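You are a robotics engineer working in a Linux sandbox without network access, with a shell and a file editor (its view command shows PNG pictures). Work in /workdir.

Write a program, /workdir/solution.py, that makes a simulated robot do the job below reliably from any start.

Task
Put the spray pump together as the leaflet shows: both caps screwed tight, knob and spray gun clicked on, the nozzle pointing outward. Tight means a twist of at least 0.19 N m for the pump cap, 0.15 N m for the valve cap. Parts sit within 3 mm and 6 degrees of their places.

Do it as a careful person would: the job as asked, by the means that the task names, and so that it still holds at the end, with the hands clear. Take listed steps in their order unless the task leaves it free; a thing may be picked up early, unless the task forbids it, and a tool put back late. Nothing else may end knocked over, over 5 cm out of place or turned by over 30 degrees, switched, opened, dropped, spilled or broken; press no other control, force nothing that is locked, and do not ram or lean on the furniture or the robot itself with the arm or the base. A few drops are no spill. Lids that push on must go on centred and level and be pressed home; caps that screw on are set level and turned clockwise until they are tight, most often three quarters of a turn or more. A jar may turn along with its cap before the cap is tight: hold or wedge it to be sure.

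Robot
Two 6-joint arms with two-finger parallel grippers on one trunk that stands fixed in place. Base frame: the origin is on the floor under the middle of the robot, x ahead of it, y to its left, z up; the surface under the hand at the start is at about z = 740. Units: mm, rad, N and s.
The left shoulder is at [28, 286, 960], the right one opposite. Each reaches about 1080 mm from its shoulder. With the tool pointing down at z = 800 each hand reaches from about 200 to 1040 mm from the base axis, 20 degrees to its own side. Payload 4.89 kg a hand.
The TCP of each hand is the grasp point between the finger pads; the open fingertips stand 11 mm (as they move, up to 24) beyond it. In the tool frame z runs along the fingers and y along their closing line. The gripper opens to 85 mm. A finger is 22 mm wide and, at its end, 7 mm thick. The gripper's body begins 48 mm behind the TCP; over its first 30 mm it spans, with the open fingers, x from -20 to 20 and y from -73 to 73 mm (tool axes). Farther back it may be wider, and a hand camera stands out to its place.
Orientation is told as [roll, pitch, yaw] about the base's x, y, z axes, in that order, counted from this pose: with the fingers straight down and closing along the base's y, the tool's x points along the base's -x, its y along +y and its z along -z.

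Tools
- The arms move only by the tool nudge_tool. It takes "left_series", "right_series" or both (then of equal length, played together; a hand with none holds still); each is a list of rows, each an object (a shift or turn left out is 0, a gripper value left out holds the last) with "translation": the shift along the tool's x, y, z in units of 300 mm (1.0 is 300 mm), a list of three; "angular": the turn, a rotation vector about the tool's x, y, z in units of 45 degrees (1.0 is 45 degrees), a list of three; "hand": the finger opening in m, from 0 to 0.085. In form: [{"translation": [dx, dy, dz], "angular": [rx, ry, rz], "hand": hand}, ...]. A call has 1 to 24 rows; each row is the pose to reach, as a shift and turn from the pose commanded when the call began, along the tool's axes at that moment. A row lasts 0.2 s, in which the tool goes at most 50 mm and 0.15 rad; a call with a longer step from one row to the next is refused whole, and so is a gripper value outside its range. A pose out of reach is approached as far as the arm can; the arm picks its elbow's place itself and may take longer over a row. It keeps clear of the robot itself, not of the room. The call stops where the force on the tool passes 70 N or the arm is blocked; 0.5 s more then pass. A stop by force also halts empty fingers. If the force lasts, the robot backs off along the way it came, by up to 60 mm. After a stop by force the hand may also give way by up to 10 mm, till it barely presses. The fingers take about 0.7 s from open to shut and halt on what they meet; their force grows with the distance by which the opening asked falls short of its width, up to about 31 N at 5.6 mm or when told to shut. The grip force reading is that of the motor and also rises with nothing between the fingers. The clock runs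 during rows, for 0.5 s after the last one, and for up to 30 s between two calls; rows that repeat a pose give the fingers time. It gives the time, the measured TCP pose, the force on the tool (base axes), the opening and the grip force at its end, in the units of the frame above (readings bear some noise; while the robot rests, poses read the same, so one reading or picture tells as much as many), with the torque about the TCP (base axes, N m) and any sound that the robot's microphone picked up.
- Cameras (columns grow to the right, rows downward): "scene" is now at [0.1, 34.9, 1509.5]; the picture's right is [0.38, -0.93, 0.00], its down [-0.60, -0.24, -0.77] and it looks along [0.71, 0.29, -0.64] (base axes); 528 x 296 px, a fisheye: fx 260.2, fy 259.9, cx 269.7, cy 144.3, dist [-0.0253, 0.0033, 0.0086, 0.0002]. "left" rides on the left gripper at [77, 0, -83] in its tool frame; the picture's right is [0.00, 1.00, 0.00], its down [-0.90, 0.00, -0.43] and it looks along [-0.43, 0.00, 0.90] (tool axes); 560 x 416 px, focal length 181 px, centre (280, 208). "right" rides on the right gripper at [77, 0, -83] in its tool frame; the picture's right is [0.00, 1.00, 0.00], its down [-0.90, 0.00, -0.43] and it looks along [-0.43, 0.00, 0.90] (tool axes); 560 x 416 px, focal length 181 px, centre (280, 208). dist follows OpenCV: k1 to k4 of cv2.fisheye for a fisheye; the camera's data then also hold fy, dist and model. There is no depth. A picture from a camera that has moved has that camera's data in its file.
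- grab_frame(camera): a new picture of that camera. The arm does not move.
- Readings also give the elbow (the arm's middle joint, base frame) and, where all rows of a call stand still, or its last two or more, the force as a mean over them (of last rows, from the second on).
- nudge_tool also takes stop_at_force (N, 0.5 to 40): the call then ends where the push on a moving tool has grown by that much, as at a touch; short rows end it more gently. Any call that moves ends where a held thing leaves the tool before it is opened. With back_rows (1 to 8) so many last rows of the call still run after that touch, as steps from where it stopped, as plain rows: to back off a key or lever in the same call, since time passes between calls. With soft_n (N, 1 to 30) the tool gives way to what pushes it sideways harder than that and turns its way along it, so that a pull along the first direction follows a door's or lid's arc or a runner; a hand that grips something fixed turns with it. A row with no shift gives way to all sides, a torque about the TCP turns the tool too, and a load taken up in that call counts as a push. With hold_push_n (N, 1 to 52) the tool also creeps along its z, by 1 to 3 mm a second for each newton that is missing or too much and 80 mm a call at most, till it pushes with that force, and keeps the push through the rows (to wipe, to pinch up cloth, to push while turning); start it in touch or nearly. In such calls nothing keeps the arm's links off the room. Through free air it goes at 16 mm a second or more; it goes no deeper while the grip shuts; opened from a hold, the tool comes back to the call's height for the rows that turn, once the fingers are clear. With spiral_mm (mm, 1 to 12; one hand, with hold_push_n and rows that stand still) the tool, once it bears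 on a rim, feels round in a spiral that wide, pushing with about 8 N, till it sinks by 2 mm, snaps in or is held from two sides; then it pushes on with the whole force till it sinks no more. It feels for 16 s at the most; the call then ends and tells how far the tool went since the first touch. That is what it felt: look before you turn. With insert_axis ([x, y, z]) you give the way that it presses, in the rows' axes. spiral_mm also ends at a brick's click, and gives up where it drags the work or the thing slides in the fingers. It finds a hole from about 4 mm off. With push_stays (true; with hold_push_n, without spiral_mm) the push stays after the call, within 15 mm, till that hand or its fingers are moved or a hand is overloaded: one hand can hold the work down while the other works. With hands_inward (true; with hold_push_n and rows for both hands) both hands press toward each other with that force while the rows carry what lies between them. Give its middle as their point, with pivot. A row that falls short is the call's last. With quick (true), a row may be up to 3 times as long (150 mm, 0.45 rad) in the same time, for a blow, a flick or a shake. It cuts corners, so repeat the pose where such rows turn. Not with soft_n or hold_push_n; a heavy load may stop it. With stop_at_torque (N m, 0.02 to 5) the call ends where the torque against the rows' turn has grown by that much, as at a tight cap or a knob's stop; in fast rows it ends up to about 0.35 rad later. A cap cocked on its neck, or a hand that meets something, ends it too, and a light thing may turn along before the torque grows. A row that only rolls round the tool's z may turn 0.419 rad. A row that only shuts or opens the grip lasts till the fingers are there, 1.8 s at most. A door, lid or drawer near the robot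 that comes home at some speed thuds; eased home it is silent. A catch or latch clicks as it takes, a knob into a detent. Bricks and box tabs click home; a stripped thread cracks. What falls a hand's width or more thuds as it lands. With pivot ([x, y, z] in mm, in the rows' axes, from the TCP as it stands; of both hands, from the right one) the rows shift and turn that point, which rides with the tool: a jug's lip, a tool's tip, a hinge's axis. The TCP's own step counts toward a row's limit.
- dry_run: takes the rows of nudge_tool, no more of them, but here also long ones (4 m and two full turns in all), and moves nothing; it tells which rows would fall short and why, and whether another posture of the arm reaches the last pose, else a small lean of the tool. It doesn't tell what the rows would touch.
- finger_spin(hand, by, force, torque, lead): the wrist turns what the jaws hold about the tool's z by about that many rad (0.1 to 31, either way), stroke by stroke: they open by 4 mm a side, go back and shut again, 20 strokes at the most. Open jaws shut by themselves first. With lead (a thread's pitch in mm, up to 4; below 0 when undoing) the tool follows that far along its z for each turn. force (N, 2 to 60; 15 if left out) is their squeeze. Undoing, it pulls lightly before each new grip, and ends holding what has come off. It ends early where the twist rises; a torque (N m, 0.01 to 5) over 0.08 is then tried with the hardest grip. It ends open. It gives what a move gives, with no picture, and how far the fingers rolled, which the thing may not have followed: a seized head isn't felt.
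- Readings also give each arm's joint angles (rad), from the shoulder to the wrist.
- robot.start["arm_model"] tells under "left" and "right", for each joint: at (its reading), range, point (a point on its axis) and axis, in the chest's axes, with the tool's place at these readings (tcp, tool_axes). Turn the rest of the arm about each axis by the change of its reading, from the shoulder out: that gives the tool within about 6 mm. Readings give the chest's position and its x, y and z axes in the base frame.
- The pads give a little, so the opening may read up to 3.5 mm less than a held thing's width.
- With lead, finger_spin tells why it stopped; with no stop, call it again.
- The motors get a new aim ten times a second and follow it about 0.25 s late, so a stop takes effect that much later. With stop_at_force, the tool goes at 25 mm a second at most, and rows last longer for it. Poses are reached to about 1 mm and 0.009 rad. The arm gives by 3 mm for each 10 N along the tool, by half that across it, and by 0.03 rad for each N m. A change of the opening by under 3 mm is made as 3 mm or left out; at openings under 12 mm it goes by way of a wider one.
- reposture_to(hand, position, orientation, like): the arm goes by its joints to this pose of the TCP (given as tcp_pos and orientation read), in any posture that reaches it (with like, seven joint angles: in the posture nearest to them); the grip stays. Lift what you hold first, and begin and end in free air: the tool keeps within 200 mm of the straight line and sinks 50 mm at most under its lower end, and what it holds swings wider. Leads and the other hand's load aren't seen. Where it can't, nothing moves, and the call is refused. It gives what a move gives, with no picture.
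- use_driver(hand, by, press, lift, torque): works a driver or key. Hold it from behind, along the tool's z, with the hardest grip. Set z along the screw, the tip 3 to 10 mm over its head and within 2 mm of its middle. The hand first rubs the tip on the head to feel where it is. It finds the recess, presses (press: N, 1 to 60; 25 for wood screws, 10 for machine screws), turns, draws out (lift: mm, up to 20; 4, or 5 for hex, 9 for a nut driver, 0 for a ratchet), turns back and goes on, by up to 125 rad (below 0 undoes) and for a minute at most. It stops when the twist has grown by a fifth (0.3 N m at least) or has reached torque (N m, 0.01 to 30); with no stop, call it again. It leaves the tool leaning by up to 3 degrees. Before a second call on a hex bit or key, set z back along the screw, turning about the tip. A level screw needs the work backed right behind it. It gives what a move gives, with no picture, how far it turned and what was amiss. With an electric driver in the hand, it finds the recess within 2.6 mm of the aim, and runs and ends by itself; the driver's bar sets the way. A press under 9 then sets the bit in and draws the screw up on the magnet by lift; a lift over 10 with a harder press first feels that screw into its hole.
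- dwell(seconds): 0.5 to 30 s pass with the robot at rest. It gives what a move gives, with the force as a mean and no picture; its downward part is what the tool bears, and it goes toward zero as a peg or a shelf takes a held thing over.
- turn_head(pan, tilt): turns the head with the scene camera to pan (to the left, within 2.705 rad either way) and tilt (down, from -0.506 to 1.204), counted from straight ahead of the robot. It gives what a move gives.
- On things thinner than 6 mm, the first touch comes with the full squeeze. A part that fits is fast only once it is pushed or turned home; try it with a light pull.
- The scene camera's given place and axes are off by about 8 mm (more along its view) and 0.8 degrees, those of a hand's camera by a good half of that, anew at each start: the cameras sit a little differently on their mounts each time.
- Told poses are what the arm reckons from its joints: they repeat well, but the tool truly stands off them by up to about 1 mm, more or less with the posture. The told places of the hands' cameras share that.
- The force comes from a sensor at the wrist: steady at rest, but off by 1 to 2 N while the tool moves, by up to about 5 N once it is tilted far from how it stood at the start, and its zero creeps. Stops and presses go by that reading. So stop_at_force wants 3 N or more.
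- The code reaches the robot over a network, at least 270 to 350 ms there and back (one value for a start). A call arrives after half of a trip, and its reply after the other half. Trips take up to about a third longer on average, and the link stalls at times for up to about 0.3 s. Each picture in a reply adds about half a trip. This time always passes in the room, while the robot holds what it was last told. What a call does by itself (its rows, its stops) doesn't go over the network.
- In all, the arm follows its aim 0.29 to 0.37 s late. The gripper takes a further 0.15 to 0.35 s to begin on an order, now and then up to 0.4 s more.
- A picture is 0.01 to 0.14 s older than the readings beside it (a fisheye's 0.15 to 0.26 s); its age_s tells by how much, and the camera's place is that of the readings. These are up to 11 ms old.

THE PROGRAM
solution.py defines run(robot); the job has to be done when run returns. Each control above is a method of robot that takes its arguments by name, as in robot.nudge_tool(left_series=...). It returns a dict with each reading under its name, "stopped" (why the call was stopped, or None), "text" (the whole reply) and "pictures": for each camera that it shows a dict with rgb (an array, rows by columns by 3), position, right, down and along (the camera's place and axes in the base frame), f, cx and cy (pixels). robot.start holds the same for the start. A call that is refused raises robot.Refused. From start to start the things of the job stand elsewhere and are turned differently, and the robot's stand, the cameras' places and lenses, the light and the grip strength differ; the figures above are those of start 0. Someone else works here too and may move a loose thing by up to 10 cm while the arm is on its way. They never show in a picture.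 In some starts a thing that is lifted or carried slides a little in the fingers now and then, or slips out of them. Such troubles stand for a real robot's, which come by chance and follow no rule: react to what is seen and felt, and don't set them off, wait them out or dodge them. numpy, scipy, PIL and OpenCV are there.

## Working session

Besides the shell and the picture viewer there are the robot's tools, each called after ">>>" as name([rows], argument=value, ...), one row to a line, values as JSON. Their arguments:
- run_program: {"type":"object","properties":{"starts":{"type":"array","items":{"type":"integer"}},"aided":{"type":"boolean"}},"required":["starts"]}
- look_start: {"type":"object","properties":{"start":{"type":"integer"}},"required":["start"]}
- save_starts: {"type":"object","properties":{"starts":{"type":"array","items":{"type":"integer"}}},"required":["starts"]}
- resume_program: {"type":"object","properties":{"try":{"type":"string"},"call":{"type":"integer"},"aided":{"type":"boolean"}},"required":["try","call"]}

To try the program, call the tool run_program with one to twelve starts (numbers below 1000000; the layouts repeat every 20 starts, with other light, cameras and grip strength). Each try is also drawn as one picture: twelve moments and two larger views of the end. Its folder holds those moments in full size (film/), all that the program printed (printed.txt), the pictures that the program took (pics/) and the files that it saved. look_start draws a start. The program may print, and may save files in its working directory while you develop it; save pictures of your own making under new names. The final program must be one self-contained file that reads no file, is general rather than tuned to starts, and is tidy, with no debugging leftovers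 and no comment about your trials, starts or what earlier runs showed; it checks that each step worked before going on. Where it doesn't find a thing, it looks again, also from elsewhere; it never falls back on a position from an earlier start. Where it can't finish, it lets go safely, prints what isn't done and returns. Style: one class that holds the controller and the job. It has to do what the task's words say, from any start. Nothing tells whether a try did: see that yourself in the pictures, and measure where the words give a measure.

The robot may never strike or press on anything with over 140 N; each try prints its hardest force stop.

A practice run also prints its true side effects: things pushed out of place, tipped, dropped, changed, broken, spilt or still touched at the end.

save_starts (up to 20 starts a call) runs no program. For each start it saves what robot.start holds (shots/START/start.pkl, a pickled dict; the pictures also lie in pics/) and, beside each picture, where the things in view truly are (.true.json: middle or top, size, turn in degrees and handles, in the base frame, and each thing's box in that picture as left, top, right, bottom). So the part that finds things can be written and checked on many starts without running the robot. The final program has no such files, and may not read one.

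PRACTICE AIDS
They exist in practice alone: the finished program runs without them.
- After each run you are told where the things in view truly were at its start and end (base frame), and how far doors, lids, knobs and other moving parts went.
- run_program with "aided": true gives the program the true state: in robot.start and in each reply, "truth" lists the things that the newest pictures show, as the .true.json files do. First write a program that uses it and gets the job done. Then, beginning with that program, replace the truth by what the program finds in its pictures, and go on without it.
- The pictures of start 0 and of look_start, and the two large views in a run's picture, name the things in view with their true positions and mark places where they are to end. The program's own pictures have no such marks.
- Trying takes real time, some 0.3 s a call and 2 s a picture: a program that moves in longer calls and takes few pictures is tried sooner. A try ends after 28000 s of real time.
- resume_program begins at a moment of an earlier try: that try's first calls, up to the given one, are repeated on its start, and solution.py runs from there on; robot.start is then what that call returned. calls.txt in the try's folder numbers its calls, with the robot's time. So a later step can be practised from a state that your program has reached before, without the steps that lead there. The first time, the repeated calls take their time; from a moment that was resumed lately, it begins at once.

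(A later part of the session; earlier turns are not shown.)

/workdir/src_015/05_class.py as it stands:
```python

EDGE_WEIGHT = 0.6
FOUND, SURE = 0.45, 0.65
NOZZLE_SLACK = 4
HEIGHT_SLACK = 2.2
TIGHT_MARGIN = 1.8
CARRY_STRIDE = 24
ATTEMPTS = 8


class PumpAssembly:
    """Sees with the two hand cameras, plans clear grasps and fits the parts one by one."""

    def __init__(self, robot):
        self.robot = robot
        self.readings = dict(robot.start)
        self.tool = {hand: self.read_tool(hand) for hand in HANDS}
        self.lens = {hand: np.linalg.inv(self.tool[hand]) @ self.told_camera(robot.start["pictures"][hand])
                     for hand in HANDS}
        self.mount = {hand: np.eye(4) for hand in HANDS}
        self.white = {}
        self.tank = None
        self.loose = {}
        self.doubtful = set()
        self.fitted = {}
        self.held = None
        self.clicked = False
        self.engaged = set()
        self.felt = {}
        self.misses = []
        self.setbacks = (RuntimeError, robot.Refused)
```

```bash
cd /workdir; ls; ls src; wc -l src/*.py; cat opt.py | head -30; cat build.py
```

```text
body.py
build.py
c1.py
cal9.pkl
cal_left.npy
cal_right.npy
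dev.py
ds.py
e1.py
e10.py
e11.py
e12.py
e13.py
e2.py
e3.py
e4.py
e5.py
e6.py
e7.py
e8.py
e9.py
ed.py
f1.py
f2.py
f3.py
f4.py
f5.py
geo0.py
lg.sh
lib0.py
lib1.py
lib2.py
lint.py
mont.py
o1.txt
o2.txt
off.py
opt.py
pics
runs
shots
slips.py
solution.py
src
src_011
src_012
src_015
start0
t1.py
t10.py
t11.py
t12.py
t13.pkl
t13.py
t13b.py
t14.py
t15.py
t16.py
t17.py
t2.py
t3.py
t4.py
t5.py
t6.py
t7.py
t8.pkl
t8.py
t9.py
tr.py
v1.py
v10.py
v2.py
v3.py
v4.py
v5.py
v6.py
v7.py
v8.py
v9.py
va.py
00_head.py
05_class.py
10_geom.py
20_vision.py
30_tank.py
40_parts.py
50_motion.py
60_grasp.py
70_job.py
    96 src/00_head.py
    35 src/05_class.py
   144 src/10_geom.py
   169 src/20_vision.py
   121 src/30_tank.py
   305 src/40_parts.py
   201 src/50_motion.py
   363 src/60_grasp.py
   330 src/70_job.py
  1764 total
def run(robot):
    j=PumpAssembly.__new__(PumpAssembly); j.robot=robot; j.readings=dict(robot.start); j.clicked=False; j.held=None
    j.tool={h:j.read_tool(h) for h in HANDS}; h='right'
    _print(robot.start['text'][:900])
    def show(tag):
        r=robot.grab_frame(camera=h); t=[t for t in r['truth'] if t['name']=='neck gasket']
        _print(tag,j.tool[h][:3,3],j.opening(h),j.readings[h+'_wrist_force'],[(x['centre'],x['tilt']) for x in t])
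    show('start'); show('again')
import glob,sys
def source():
    fs=sorted(glob.glob('/workdir/src/[0-9]*.py'))
    return ''.join(open(f).read() for f in fs)
if __name__=='__main__':
    s=source()
    if len(sys.argv)>1: s+='\n\n'+''.join(open(f).read() for f in sys.argv[1:])
    open('/workdir/solution.py','w').write(s)
```

```bash
cd /workdir; cat src/00_head.py src/05_class.py src/10_geom.py src/20_vision.py
```

```text
"""Assembles the spray pump in the leaflet's order. Lengths are in mm, forces in N, angles in degrees."""
from itertools import product
from types import SimpleNamespace as Record

import cv2
import numpy as np
from scipy.spatial import cKDTree
from scipy.spatial.transform import Rotation

X, Y, Z = np.eye(3)
FINGERS_DOWN = np.diag([-1.0, 1.0, -1.0])
HANDS = ("left", "right")
SIDE = {"left": 1, "right": -1}
OTHER = {"left": "right", "right": "left"}

# Outlines of round things: (radius, height, colour up to the next corner), from the foot outward and up.
OUTLINES = {
    "relief valve": [(0, 0, "brass"), (6.1, 0, "brass"), (6.1, 14.5, "steel"), (6.1, 28, "steel"),
                     (3.2, 29.8, "brass"), (0, 30, "")],
    "valve cap": [(0, 25, "red"), (10.6, 25, "red"), (10.6, 0, "red"), (13.4, 0, "red"), (13.8, 28, "red"),
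                  (0, 28, "")],
    "gasket": [(17.8, 0, "red"), (19.4, 0, "red"), (19.4, 8.8, "red"), (24, 8.8, "red"), (24, 12, "red"),
               (17.9, 12, "red"), (17.8, 0, "")],
    "barrel": [(0, 0, "grey"), (17, 0, "grey"), (17, 96.8, "grey"), (23.9, 96.8, "grey"), (23.9, 100.6, "grey"),
               (18.4, 100.6, "grey"), (18.4, 108, "grey"), (14.2, 108, "grey"), (14.2, 4, "grey"), (0, 4, "")],
    "piston": [(0, 0, "white"), (13.7, 0, "white"), (13.7, 6.2, "grey"), (13.7, 9.5, "white"), (13.7, 13, "white"),
               (6.2, 13, "white"), (6.2, 135, "white"), (0, 135, "")],
    "pump cap": [(6.5, 36.5, "grey"), (25, 36.5, "grey"), (25, 0, "grey"), (28.2, 0, "grey"), (28.2, 40, "grey"),
                 (6.5, 40, "grey"), (6.5, 36.5, "")],
    "knob": [(0, 14, "any"), (6.2, 14, "any"), (6.2, 0, "yellow"), (11, 0, "yellow"), (11, 19, "yellow"),
             (20.7, 19, "yellow"), (20.7, 29, "yellow"), (15.7, 34, "yellow"), (0, 34, "")],
    "suction tube": [(0, 0, "blue"), (4.1, 0, "blue"), (4.1, 14, "white"), (4, 110, "white"), (5, 110, "white"),
                     (5, 119.3, "white"), (10.7, 119.3, "white"), (10.7, 122.6, "white"), (6.3, 122.6, "white"),
                     (6.3, 136, "white"), (0, 136, "")],
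    "spray gun": [(0, 30, "grey"), (11.2, 30, "grey"), (11.2, 0, "grey"), (14.8, 0, "grey"), (14.8, 33.5, "yellow"),
                  (15.3, 33.5, "yellow"), (15.3, 53, "yellow"), (12.5, 56, "yellow"), (6.3, 56, "red"),
                  (6.3, 61, "red"), (0, 61, "")],
    "nozzle": [(4.9, 14.8, "yellow"), (4.9, 40, "brass"), (6.2, 40, "brass"), (6.2, 49.5, "brass"), (0, 52, "")],
    "pump neck": [(24, 112, "white"), (24, 136, "white"), (20.45, 136, "any"), (20.45, 108, "")],
    "valve neck": [(10, 112, "white"), (10, 130, "white"), (7.05, 130, "any"), (7.05, 112, "")],
    "gun neck": [(10.9, 112, "white"), (10.9, 131.8, "white"), (5.8, 131.5, "any"), (5.8, 108, "")],
    "piston holder": [(15, 0, "grey"), (18.5, 0, "grey"), (18.5, 13.5, "grey"), (15, 13.5, "grey"), (15, 0, "")],
    "tube holder": [(5.9, 0, "grey"), (8.8, 0, "grey"), (8.8, 60, "grey"), (5.9, 60, "grey"), (5.9, 0, "")],
    "barrel holder": [(18.5, 0, "grey"), (22, 0, "grey"), (22, 14, "grey"), (18.5, 14, "grey"), (18.5, 0, "")],
    "valve holder": [(7.5, 0, "grey"), (11, 0, "grey"), (11, 7, "grey"), (7.5, 7, "grey"), (7.5, 0, "")],
}
NOZZLE_HEIGHT = 45

# The tank's frame: origin on the board under the pump neck, y toward the valve neck, z up.
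NECKS = {"pump neck": (0, 0), "valve neck": (0, 66), "gun neck": (0, -66)}
HOLDERS = {"piston holder": (60, 290), "tube holder": (60, -200), "barrel holder": (60, 200),
           "valve holder": (-60, -190)}
TANK_HALF = np.array([52.0, 96.0])
TANK_HEIGHT = 112
NECK_HEIGHT = 136
BOARD = np.array([[-180.0, -390.0], [140.0, 390.0]])
BOARD_THICKNESS = 12
TABLE_HEIGHT = 740
SEARCH_AREA = np.array([[-250.0, -540.0], [290.0, 540.0]])
LEAFLET_LEAN = 27
LEAFLET_BOX = [((-3, -215, -5), (9, 215, 300))]
CLEAR_HEIGHT = 152
CARRY_HEIGHT = 47

# The parts in the leaflet's order.
#   mouth, touch, seat: height of the foot over the board as it enters, as it comes to rest, and when it is home
#   top, foot: grips from either end as (width, height of the fingertips on the part, offset from its axis)
#   lying: its tilt when it lies on its side; area: how large it looks, in mm^2
#   by_colour: how much its colour counts against its edges in telling how it rests
#   probe: the opening with which the fingertips feel its top; tight: the twist in N m that a cap needs
PARTS = {
    "relief valve": Record(neck="valve neck", mouth=130, touch=112, seat=112, top=(12, 19, 0), foot=(12, 15, 0),
                           length=30, lying=90, area=280, colours=("steel", "brass"), probe=0),
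    "valve cap": Record(neck="valve neck", mouth=142, touch=121.5, seat=118, top=(27.6, 9, 0), foot=(27, 13, 0),
                        length=28, lying=90, area=850, colours=("red",), probe=14, tight=0.15, pitch=2),
    "gasket": Record(neck="pump neck", mouth=136, touch=131, seat=128, top=(9.2, 5, 19.2), foot=(6, 8, 16.8),
                     length=12, lying=90, area=1000, colours=("red",), probe=38, by_colour=0.75),
    "barrel": Record(neck="pump neck", mouth=140, touch=44, seat=44, top=(36.8, 101.3, 0), foot=(34, 55, 0),
                     length=108, lying=86, area=4000, colours=("grey",), probe=27),
    "piston": Record(neck="pump neck", mouth=152, touch=47.7, seat=47.7, top=(12.2, 110, 0), foot=(12.2, 62, 0),
                     length=135, lying=93, area=1600, colours=("white",), probe=0, holder="piston holder"),
    "pump cap": Record(neck="pump neck", mouth=183, touch=122.5, seat=116, top=(56.6, 16, 0), foot=(56.6, 18, 0),
                       length=40, lying=90, area=3200, colours=("grey",), probe=28, tight=0.19, pitch=3),
    "knob": Record(neck="pump neck", mouth=183, touch=170, seat=169, top=(41.4, 14, 0), foot=(22, 16, 0),
                   length=34, lying=64, area=1400, colours=("yellow",), probe=0, clicks=True),
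    "suction tube": Record(neck="gun neck", mouth=132, touch=14, seat=14, top=(12.8, 123.4, 0), foot=(8, 85, 0),
                           length=136, lying=87, area=1200, colours=("white",), probe=0, holder="tube holder"),
    "spray gun": Record(neck="gun neck", mouth=150, touch=117.5, seat=116, top=(30.5, 30, 0), foot=(29.6, 25, 0),
                        length=61, lying=90, area=1100, colours=("yellow",), clicks=True),
}
SEARCH_ORDER = ("piston", "suction tube", "knob", "spray gun", "valve cap", "gasket", "barrel", "pump cap",
                "relief valve")

# Where the left hand looks from, in the tank's frame, round by round; the right hand mirrors it.
SURVEY_SPOTS = ([(-45, 110), (-35, 320), (100, 300), (115, 50)], [(-100, 20), (-100, 230), (30, 440), (125, 180)],
                [(20, 30), (20, 200), (-90, 400), (130, 400), (130, 0)])

EDGE_WEIGHT = 0.6
FOUND, SURE, CERTAIN = 0.45, 0.65, 0.85
NOZZLE_SLACK = 4
HEIGHT_SLACK = 2.2
TIGHT_MARGIN = 1.8
CARRY_STRIDE = 24
ATTEMPTS = 8


class PumpAssembly:
    """Sees with the two hand cameras, plans clear grasps and fits the parts one by one."""

    def __init__(self, robot):
        self.robot = robot
        self.readings = dict(robot.start)
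        self.tool = {hand: self.read_tool(hand) for hand in HANDS}
        self.lens = {hand: np.linalg.inv(self.tool[hand]) @ self.told_camera(robot.start["pictures"][hand])
                     for hand in HANDS}
        self.mount = {hand: np.eye(4) for hand in HANDS}
        self.white = {}
        self.tank = None
        self.leaflet = None
        self.loose = {}
        self.sightings = {}
        self.doubtful = set()
        self.disturbed = set()
        self.fitted = {}
        self.held = None
        self.clicked = False
        self.engaged = set()
        self.felt = {}
        self.misses = []
        self.setbacks = (RuntimeError, robot.Refused)

    # ---------------------------------------------------------------- geometry

    @staticmethod
    def frame(position=(0, 0, 0), rotation=np.eye(3)):
        pose = np.eye(4)
        pose[:3, :3], pose[:3, 3] = rotation, position
        return pose

    @staticmethod
    def turn(axis, degrees):
        return Rotation.from_rotvec(np.radians(degrees) * np.asarray(axis, float)).as_matrix()

    @staticmethod
    def place(pose, points):
        return np.asarray(points, float) @ pose[:3, :3].T + pose[:3, 3]

    @staticmethod
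    def local(pose, points):
        return (np.asarray(points, float) - pose[:3, 3]) @ pose[:3, :3]

    @staticmethod
    def unit(vectors):
        return vectors / (np.linalg.norm(vectors, axis=-1, keepdims=True) + 1e-12)

    @staticmethod
    def angle(a, b):
        """Degrees between two unit vectors."""
        return float(np.degrees(np.arccos(np.clip(a @ b, -1, 1))))

    def shifted(self, pose, shift):
        return self.frame(shift) @ pose

    def swung(self, pose, rotation, pivot):
        return self.frame(pivot - rotation @ pivot, rotation) @ pose

    def upright_tool(self, position, yaw=0):
        return self.frame(position, self.turn(Z, yaw) @ FINGERS_DOWN)

    def solids(self, name, pose):
        """A thing as a list of solids of revolution: (corners, materials, pose)."""
        outline = OUTLINES[name]
        found = [(np.array([c[:2] for c in outline], float), [c[2] for c in outline], pose)]
        if name == "spray gun":
            found += self.solids("nozzle", pose @ self.frame(NOZZLE_HEIGHT * Z, self.turn(Y, 90)))
        return found

    def fixtures(self, places, tank):
        return [s for name, xy in places.items() for s in self.solids(name, tank @ self.frame((*xy, 0)))]

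    def skin(self, solids, spacing):
        """Points on the surface of solids; with a wide spacing, on their rims alone."""
        points = []
        for corners, _, pose in solids:
            for a, b in zip(corners[:-1], corners[1:]):
                for r, z in np.linspace(a, b, int(np.hypot(*(b - a)) / spacing) + 1, endpoint=False):
                    around = np.linspace(0, 2 * np.pi, max(int(6.3 * r / min(spacing, 6)), 8), endpoint=False)
                    points.append(self.place(pose, np.c_[r * np.cos(around), r * np.sin(around), z + 0 * around]))
        return np.vstack(points)

    def within(self, solids, points):
        """Which points lie in the cylinders that enclose solids."""
        inside = np.zeros(len(points), bool)
        for corners, _, pose in solids:
            x, y, z = self.local(pose, points).T
            (_, low), (radius, high) = corners.min(0), corners.max(0)
            inside |= (np.hypot(x, y) < radius) & (z > low) & (z < high)
        return inside

    def cast(self, solids, origins, rays, near=0.7):
        """Distance along each ray to the first surface, and that surface's material."""
        best = np.full(len(rays), np.inf)
        material = np.full(len(rays), "", dtype="U6")
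        for corners, materials, pose in solids:
            p, d = np.broadcast_to(self.local(pose, origins), rays.shape), rays @ pose[:3, :3]
            middle = (corners[:, 1].min() + corners[:, 1].max()) / 2 * Z
            ball = np.hypot(corners[:, 0], corners[:, 1] - middle[2]).max()
            close = np.flatnonzero(((p - middle) ** 2).sum(1) - ((p - middle) * d).sum(1) ** 2 < ball ** 2)
            if not len(close):
                continue
            p, d = p[close], d[close]
            (r0, z0), (r1, z1) = corners[:-1].T[:, :, None], corners[1:].T[:, :, None]
            flat = np.abs(z1 - z0) < 0.6
            slope = (r1 - r0) / np.where(flat, 1, z1 - z0)
            radius = r0 + slope * (p[:, 2] - z0)
            a = d[:, 0] ** 2 + d[:, 1] ** 2 - (slope * d[:, 2]) ** 2 + 1e-12
            b = p[:, 0] * d[:, 0] + p[:, 1] * d[:, 1] - slope * radius * d[:, 2]
            square = b * b - a * (p[:, 0] ** 2 + p[:, 1] ** 2 - radius ** 2)
            root = np.sqrt(np.maximum(square, 0))
            t = ((z0 + z1) / 2 - p[:, 2]) / (d[:, 2] + 1e-12)
            r = np.hypot(p[:, 0] + t * d[:, 0], p[:, 1] + t * d[:, 1])
            hits = np.where(flat & (t > near) & ((r - r0) * (r - r1) <= 0), t, np.inf)
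            for t in ((root - b) / a, (-root - b) / a):
                z = p[:, 2] + t * d[:, 2]
                hit = ~flat & (square > 0) & (t > near) & ((z - z0) * (z - z1) <= 0)
                hits = np.where(hit, np.minimum(hits, t), hits)
            nearer = hits.min(0) < best[close]
            best[close[nearer]] = hits.min(0)[nearer]
            material[close[nearer]] = np.array(materials)[hits.argmin(0)[nearer]]
        return best, material

    def cast_boxes(self, pose, boxes, origin, rays):
        p, d = self.local(pose, origin), rays @ pose[:3, :3] + 1e-12
        t = (np.asarray(boxes, float)[:, :, None, :] - p) / d
        enter, leave = t.min(1).max(2), t.max(1).min(2)
        return np.where((enter < leave) & (enter > 0), enter, np.inf).min(0)

    @staticmethod
    def fingertip(opening):
        """How far the fingertips stand beyond the TCP."""
        return float(np.interp(opening, [0, 13, 28, 48, 57, 70, 85], [23.8, 24.1, 23.5, 20.9, 19.5, 16.2, 11]))

    def hand_boxes(self, opening):
        """The hand as boxes in the tool frame; the first eight are its fingers."""
        y, tip = opening / 2, self.fingertip(opening)
        elbow = 66 + 0.12 * opening
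        finger = [((-11, y, tip - 38), (11, y + 7.5, tip)),
                  ((-8, y, tip - 38), (8, y + 14, tip - 5)),
                  ((-15, max(y - 3, 0), tip - 55), (15, y + 33, tip - 37)),
                  ((-19, max(y - 20, 0), -50), (19, (y + 39 + elbow) / 2, tip - 54))]
        mirrored = [((lo[0], -hi[1], lo[2]), (hi[0], -lo[1], hi[2])) for lo, hi in finger]
        body = [((-20, -elbow, -100), (20, elbow, -48)),
                ((-38, -17, -290), (38, 17, -96)), ((-17, -38, -290), (17, 38, -96)),
                ((-29, -29, -290), (29, 29, -96)),
                ((-57, -20, -124), (-20, 20, -80)), ((38, -16, -124), (102, 16, -79))]
        return np.array(finger + mirrored + body, float)

    def box_skin(self, pose, boxes, spacing):
        points = []
        for low, high in np.asarray(boxes, float):
            lines = [np.linspace(a, b, int((b - a) / spacing) + 2) for a, b in zip(low, high)]
            grid = np.stack(np.meshgrid(*lines), -1).reshape(-1, 3)
            points.append(grid[((grid == low) | (grid == high)).any(1)])
        return self.place(pose, np.vstack(points))

    @staticmethod
    def tank_boxes(margin=0):
        return [((-x - margin, -y - margin, 0), (x + margin, y + margin, z + margin))
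                for x, y, z in ((52, 60, 104), (46, 84, 106), (26, 95, 104), (38, 78, 112))]

    @staticmethod
    def block_boxes():
        """The wooden blocks that hold the tank."""
        return [((-69, -57, 0), (69, 57, 21)), ((-22, -113, 0), (22, 113, 21))]

    # ---------------------------------------------------------------- pictures

    def told_camera(self, picture):
        axes = np.array([picture["right"], picture["down"], picture["along"]]).T
        return self.frame(picture["position"], Rotation.from_matrix(axes).as_matrix())

    def make_view(self, hand, picture, tool, opening):
        told, rgb = self.told_camera(picture), np.asarray(picture["rgb"], np.float32)
        return Record(hand=hand, told=told, camera=told @ self.mount[hand], tool=tool, opening=opening, rgb=rgb,
                      log=cv2.GaussianBlur(np.log(rgb + 14), (0, 0), 0.6), f=picture["f"],
                      centre=np.array([picture["cx"], picture["cy"]]) - 0.5, shades=None)

    def look(self, hand):
        picture = self.robot.grab_frame(camera=hand)["pictures"][hand]
        self.tool[hand] = self.told_camera(picture) @ np.linalg.inv(self.lens[hand])
        return self.make_view(hand, picture, self.tool[hand], self.opening(hand))

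    def project(self, view, points, camera=None):
        q = self.local(view.camera if camera is None else camera, points)
        return q[..., :2] / np.maximum(q[..., 2:], 1.0) * view.f + view.centre

    def rays(self, view, pixels):
        flat = (np.asarray(pixels, float) - view.centre) / view.f
        return self.unit(np.concatenate([flat, np.ones_like(flat[..., :1])], -1) @ view.camera[:3, :3].T)

    def on_plane(self, view, pixels, height):
        rays, eye = self.rays(view, pixels), view.camera[:3, 3]
        return eye + rays * (height - eye[2]) / np.minimum(rays[..., 2:], -0.05)

    @staticmethod
    def sample(image, pixels):
        grid = np.ascontiguousarray(pixels, np.float32)
        return cv2.remap(image, grid[..., 0], grid[..., 1], cv2.INTER_LINEAR, borderMode=cv2.BORDER_REPLICATE)

    @staticmethod
    def in_picture(view, pixels, margin=3):
        return ((pixels >= margin) & (pixels <= np.array(view.rgb.shape[1::-1]) - 1 - margin)).all(-1)

    def obstruction(self, view, rays, others=(), tank=True):
        """Distance along rays from the camera to the fingers, the leaflet, the tank's body or other things."""
        eye = view.camera[:3, 3]
        far = self.cast_boxes(view.tool, self.hand_boxes(view.opening)[:9], eye, rays)
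        if self.leaflet is not None:
            far = np.minimum(far, self.cast_boxes(self.leaflet, LEAFLET_BOX, eye, rays))
        if tank and self.tank is not None:
            far = np.minimum(far, self.cast_boxes(self.tank, self.tank_boxes(), eye, rays))
        return np.minimum(far, self.cast(others, eye, rays)[0])

    # ---------------------------------------------------------------- fitting outlines to edges

    def contour(self, view, solids, others=()):
        """Visible points on the rims and silhouettes of solids, with their pixels and normals in the picture."""
        eye = view.camera[:3, 3]
        points, tangents = [], []
        for corners, _, pose in solids:
            e = self.local(pose, eye)
            p, t = [], []
            for k, (r, z) in enumerate(corners):
                if r > 0 and not (k and (corners[0] == corners[k]).all()):
                    a = np.linspace(0, 2 * np.pi, int(14 + 2.2 * r), endpoint=False)
                    p.append(np.c_[r * np.cos(a), r * np.sin(a), np.full(len(a), z)])
                    t.append(np.c_[-np.sin(a), np.cos(a), 0 * a])
            for (r0, z0), (r1, z1) in zip(corners[:-1], corners[1:]):
                slope = (r1 - r0) / max(z1 - z0, 1e-3)
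                cosine = (r0 + slope * (e[2] - z0)) / (np.hypot(e[0], e[1]) + 1e-6)
                if z1 - z0 > 2 and abs(cosine) < 1:
                    count = int((z1 - z0) / 3) + 1
                    z = z0 + (z1 - z0) * (np.arange(count) + 0.5) / count
                    r = r0 + slope * (z - z0)
                    for a in np.arctan2(e[1], e[0]) + np.arccos(cosine) * np.array([1, -1]):
                        p.append(np.c_[r * np.cos(a), r * np.sin(a), z])
                        t.append(np.tile([slope * np.cos(a), slope * np.sin(a), 1], (count, 1)))
            points.append(self.place(pose, np.vstack(p)))
            tangents.append(np.vstack(t) @ pose[:3, :3].T)
        points, tangents = np.vstack(points), np.vstack(tangents)
        rays, distance = self.unit(points - eye), np.linalg.norm(points - eye, axis=1)
        pixels = self.project(view, points)
        seen = (self.in_picture(view, pixels) & np.isinf(self.cast(solids, points, -rays)[0])
                & (self.obstruction(view, rays, others) > distance - 1))
        along = self.unit(self.project(view, points + 0.1 * tangents) - pixels)
        return points[seen], pixels[seen], np.c_[-along[:, 1], along[:, 0]][seen]

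    def edges_near(self, view, pixels, normals, reach):
        """Offset to the likeliest edge along each normal, and that edge's strength."""
        steps = np.arange(-reach - 1, reach + 1.01, 0.25)
        line = pixels[:, None] + steps[:, None] * normals[:, None]
        along = np.c_[normals[:, 1], -normals[:, 0]][:, None]
        profile = sum(self.sample(view.log, line + k * along) for k in (-1, 0, 1)) / 3
        slope, steps = np.linalg.norm(profile[:, 4:] - profile[:, :-4], axis=2), steps[2:-2]
        middle = slope[:, 2:-2]
        peak = (middle >= slope[:, 1:-3]) & (middle > slope[:, 3:-1])
        merit = np.where(peak, np.sqrt(middle) * np.exp(-0.5 * (steps[2:-2] / reach) ** 2), 0)
        row, k = np.arange(len(pixels)), merit.argmax(1) + 2
        before, top, after = slope[row, k - 2], slope[row, k], slope[row, k + 2]
        fraction = 0.25 * (before - after) / np.minimum(before - 2 * top + after, -1e-6)
        return steps[k] + np.clip(fraction, -0.4, 0.4), np.where(merit.max(1) > 0, top, 0)

    def match(self, view, solids, others, reach):
        points, pixels, normals = self.contour(view, solids, others)
        if len(points) < 4:
            return None
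        offset, strength = self.edges_near(view, pixels, normals, reach)
        return Record(view=view, points=points, normals=normals, targets=pixels + offset[:, None] * normals,
                      offset=offset, weight=np.clip((strength - 0.035) / 0.12, 0, 1))

    @staticmethod
    def solve(residuals, weights, start, spread, scale):
        """Robust least squares with a Gaussian prior of the given spread about zero."""
        x = start.copy()
        base = residuals(x)
        jacobian = np.array([residuals(x + 0.01 * e) - base for e in np.eye(len(x))]).T / 0.01
        for _ in range(5):
            error = base + jacobian @ (x - start)
            w = weights / (1 + (error / scale) ** 2) ** 1.5
            normal = jacobian.T @ (jacobian * w[:, None]) + np.diag(spread ** -2.0)
            x -= np.linalg.solve(normal, jacobian.T @ (w * error) + x * spread ** -2.0)
        return x

    def fit(self, shape, pose, views, spread, axes=np.eye(3), pivot=None, others=(), reaches=(3, 2, 1.5, 1.2),
            prior=None):
        """Moves a shape onto its edges. spread: how far it may shift (mm) and turn (degrees) in the given axes.

        Returns the pose and the share of the visible outline that lies on an edge."""
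        prior = pose if prior is None else prior
        pivot = prior[:3, 3] if pivot is None else pivot
        spread = np.maximum(np.array(spread, float), 1e-3)

        def posed(x):
            return self.shifted(self.swung(prior, self.turn(axes @ x[3:], 1), pivot), axes @ x[:3])

        change = pose @ np.linalg.inv(prior)
        x = np.r_[(self.place(change, pivot) - pivot) @ axes,
                  Rotation.from_matrix(change[:3, :3]).as_rotvec(degrees=True) @ axes]
        support = 0.0
        for reach in (*reaches, None):
            pose = posed(x)
            matches = [m for m in (self.match(v, shape(pose), others, reach or 1.2) for v in views) if m]
            if not matches:
                return pose, 0.0
            weights = np.concatenate([m.weight for m in matches])
            if reach is None:
                support = float(np.mean(weights * (np.abs(np.concatenate([m.offset for m in matches])) < 0.75)))
                break
            own = [self.local(pose, m.points) for m in matches]

            def residuals(x):
                moved = posed(x)
                return np.concatenate([((self.project(m.view, self.place(moved, p)) - m.targets) * m.normals).sum(1)
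                                       for m, p in zip(matches, own)])

            x = self.solve(residuals, weights * EDGE_WEIGHT, x, spread, reach / 2.2)
        return pose, support

    def edge_merit(self, view, pixels, normals):
        """For each row of pixels, how well they lie on edges that run across the normals."""
        grey = cv2.GaussianBlur(view.log.mean(2), (0, 0), 0.8)
        slope = np.dstack([cv2.Sobel(grey, cv2.CV_32F, 1, 0), cv2.Sobel(grey, cv2.CV_32F, 0, 1)]) / 8
        found = self.sample(slope, pixels)
        across = np.abs((found * normals).sum(2))
        return (np.minimum(across / 0.05, 1) * (across / (np.linalg.norm(found, axis=2) + 1e-3)) ** 4).mean(1)

    def edge_shift(self, view, solids, radius):
        """The shift in pixels that lays a whole outline best on the picture's edges."""
        _, pixels, normals = self.contour(view, solids)
        if len(pixels) < 20:
            return np.zeros(2)
        shifts = np.mgrid[-radius:radius + 1, -radius:radius + 1].reshape(2, -1).T.astype(float)
        return shifts[self.edge_merit(view, pixels + shifts[:, None], normals).argmax()]
```

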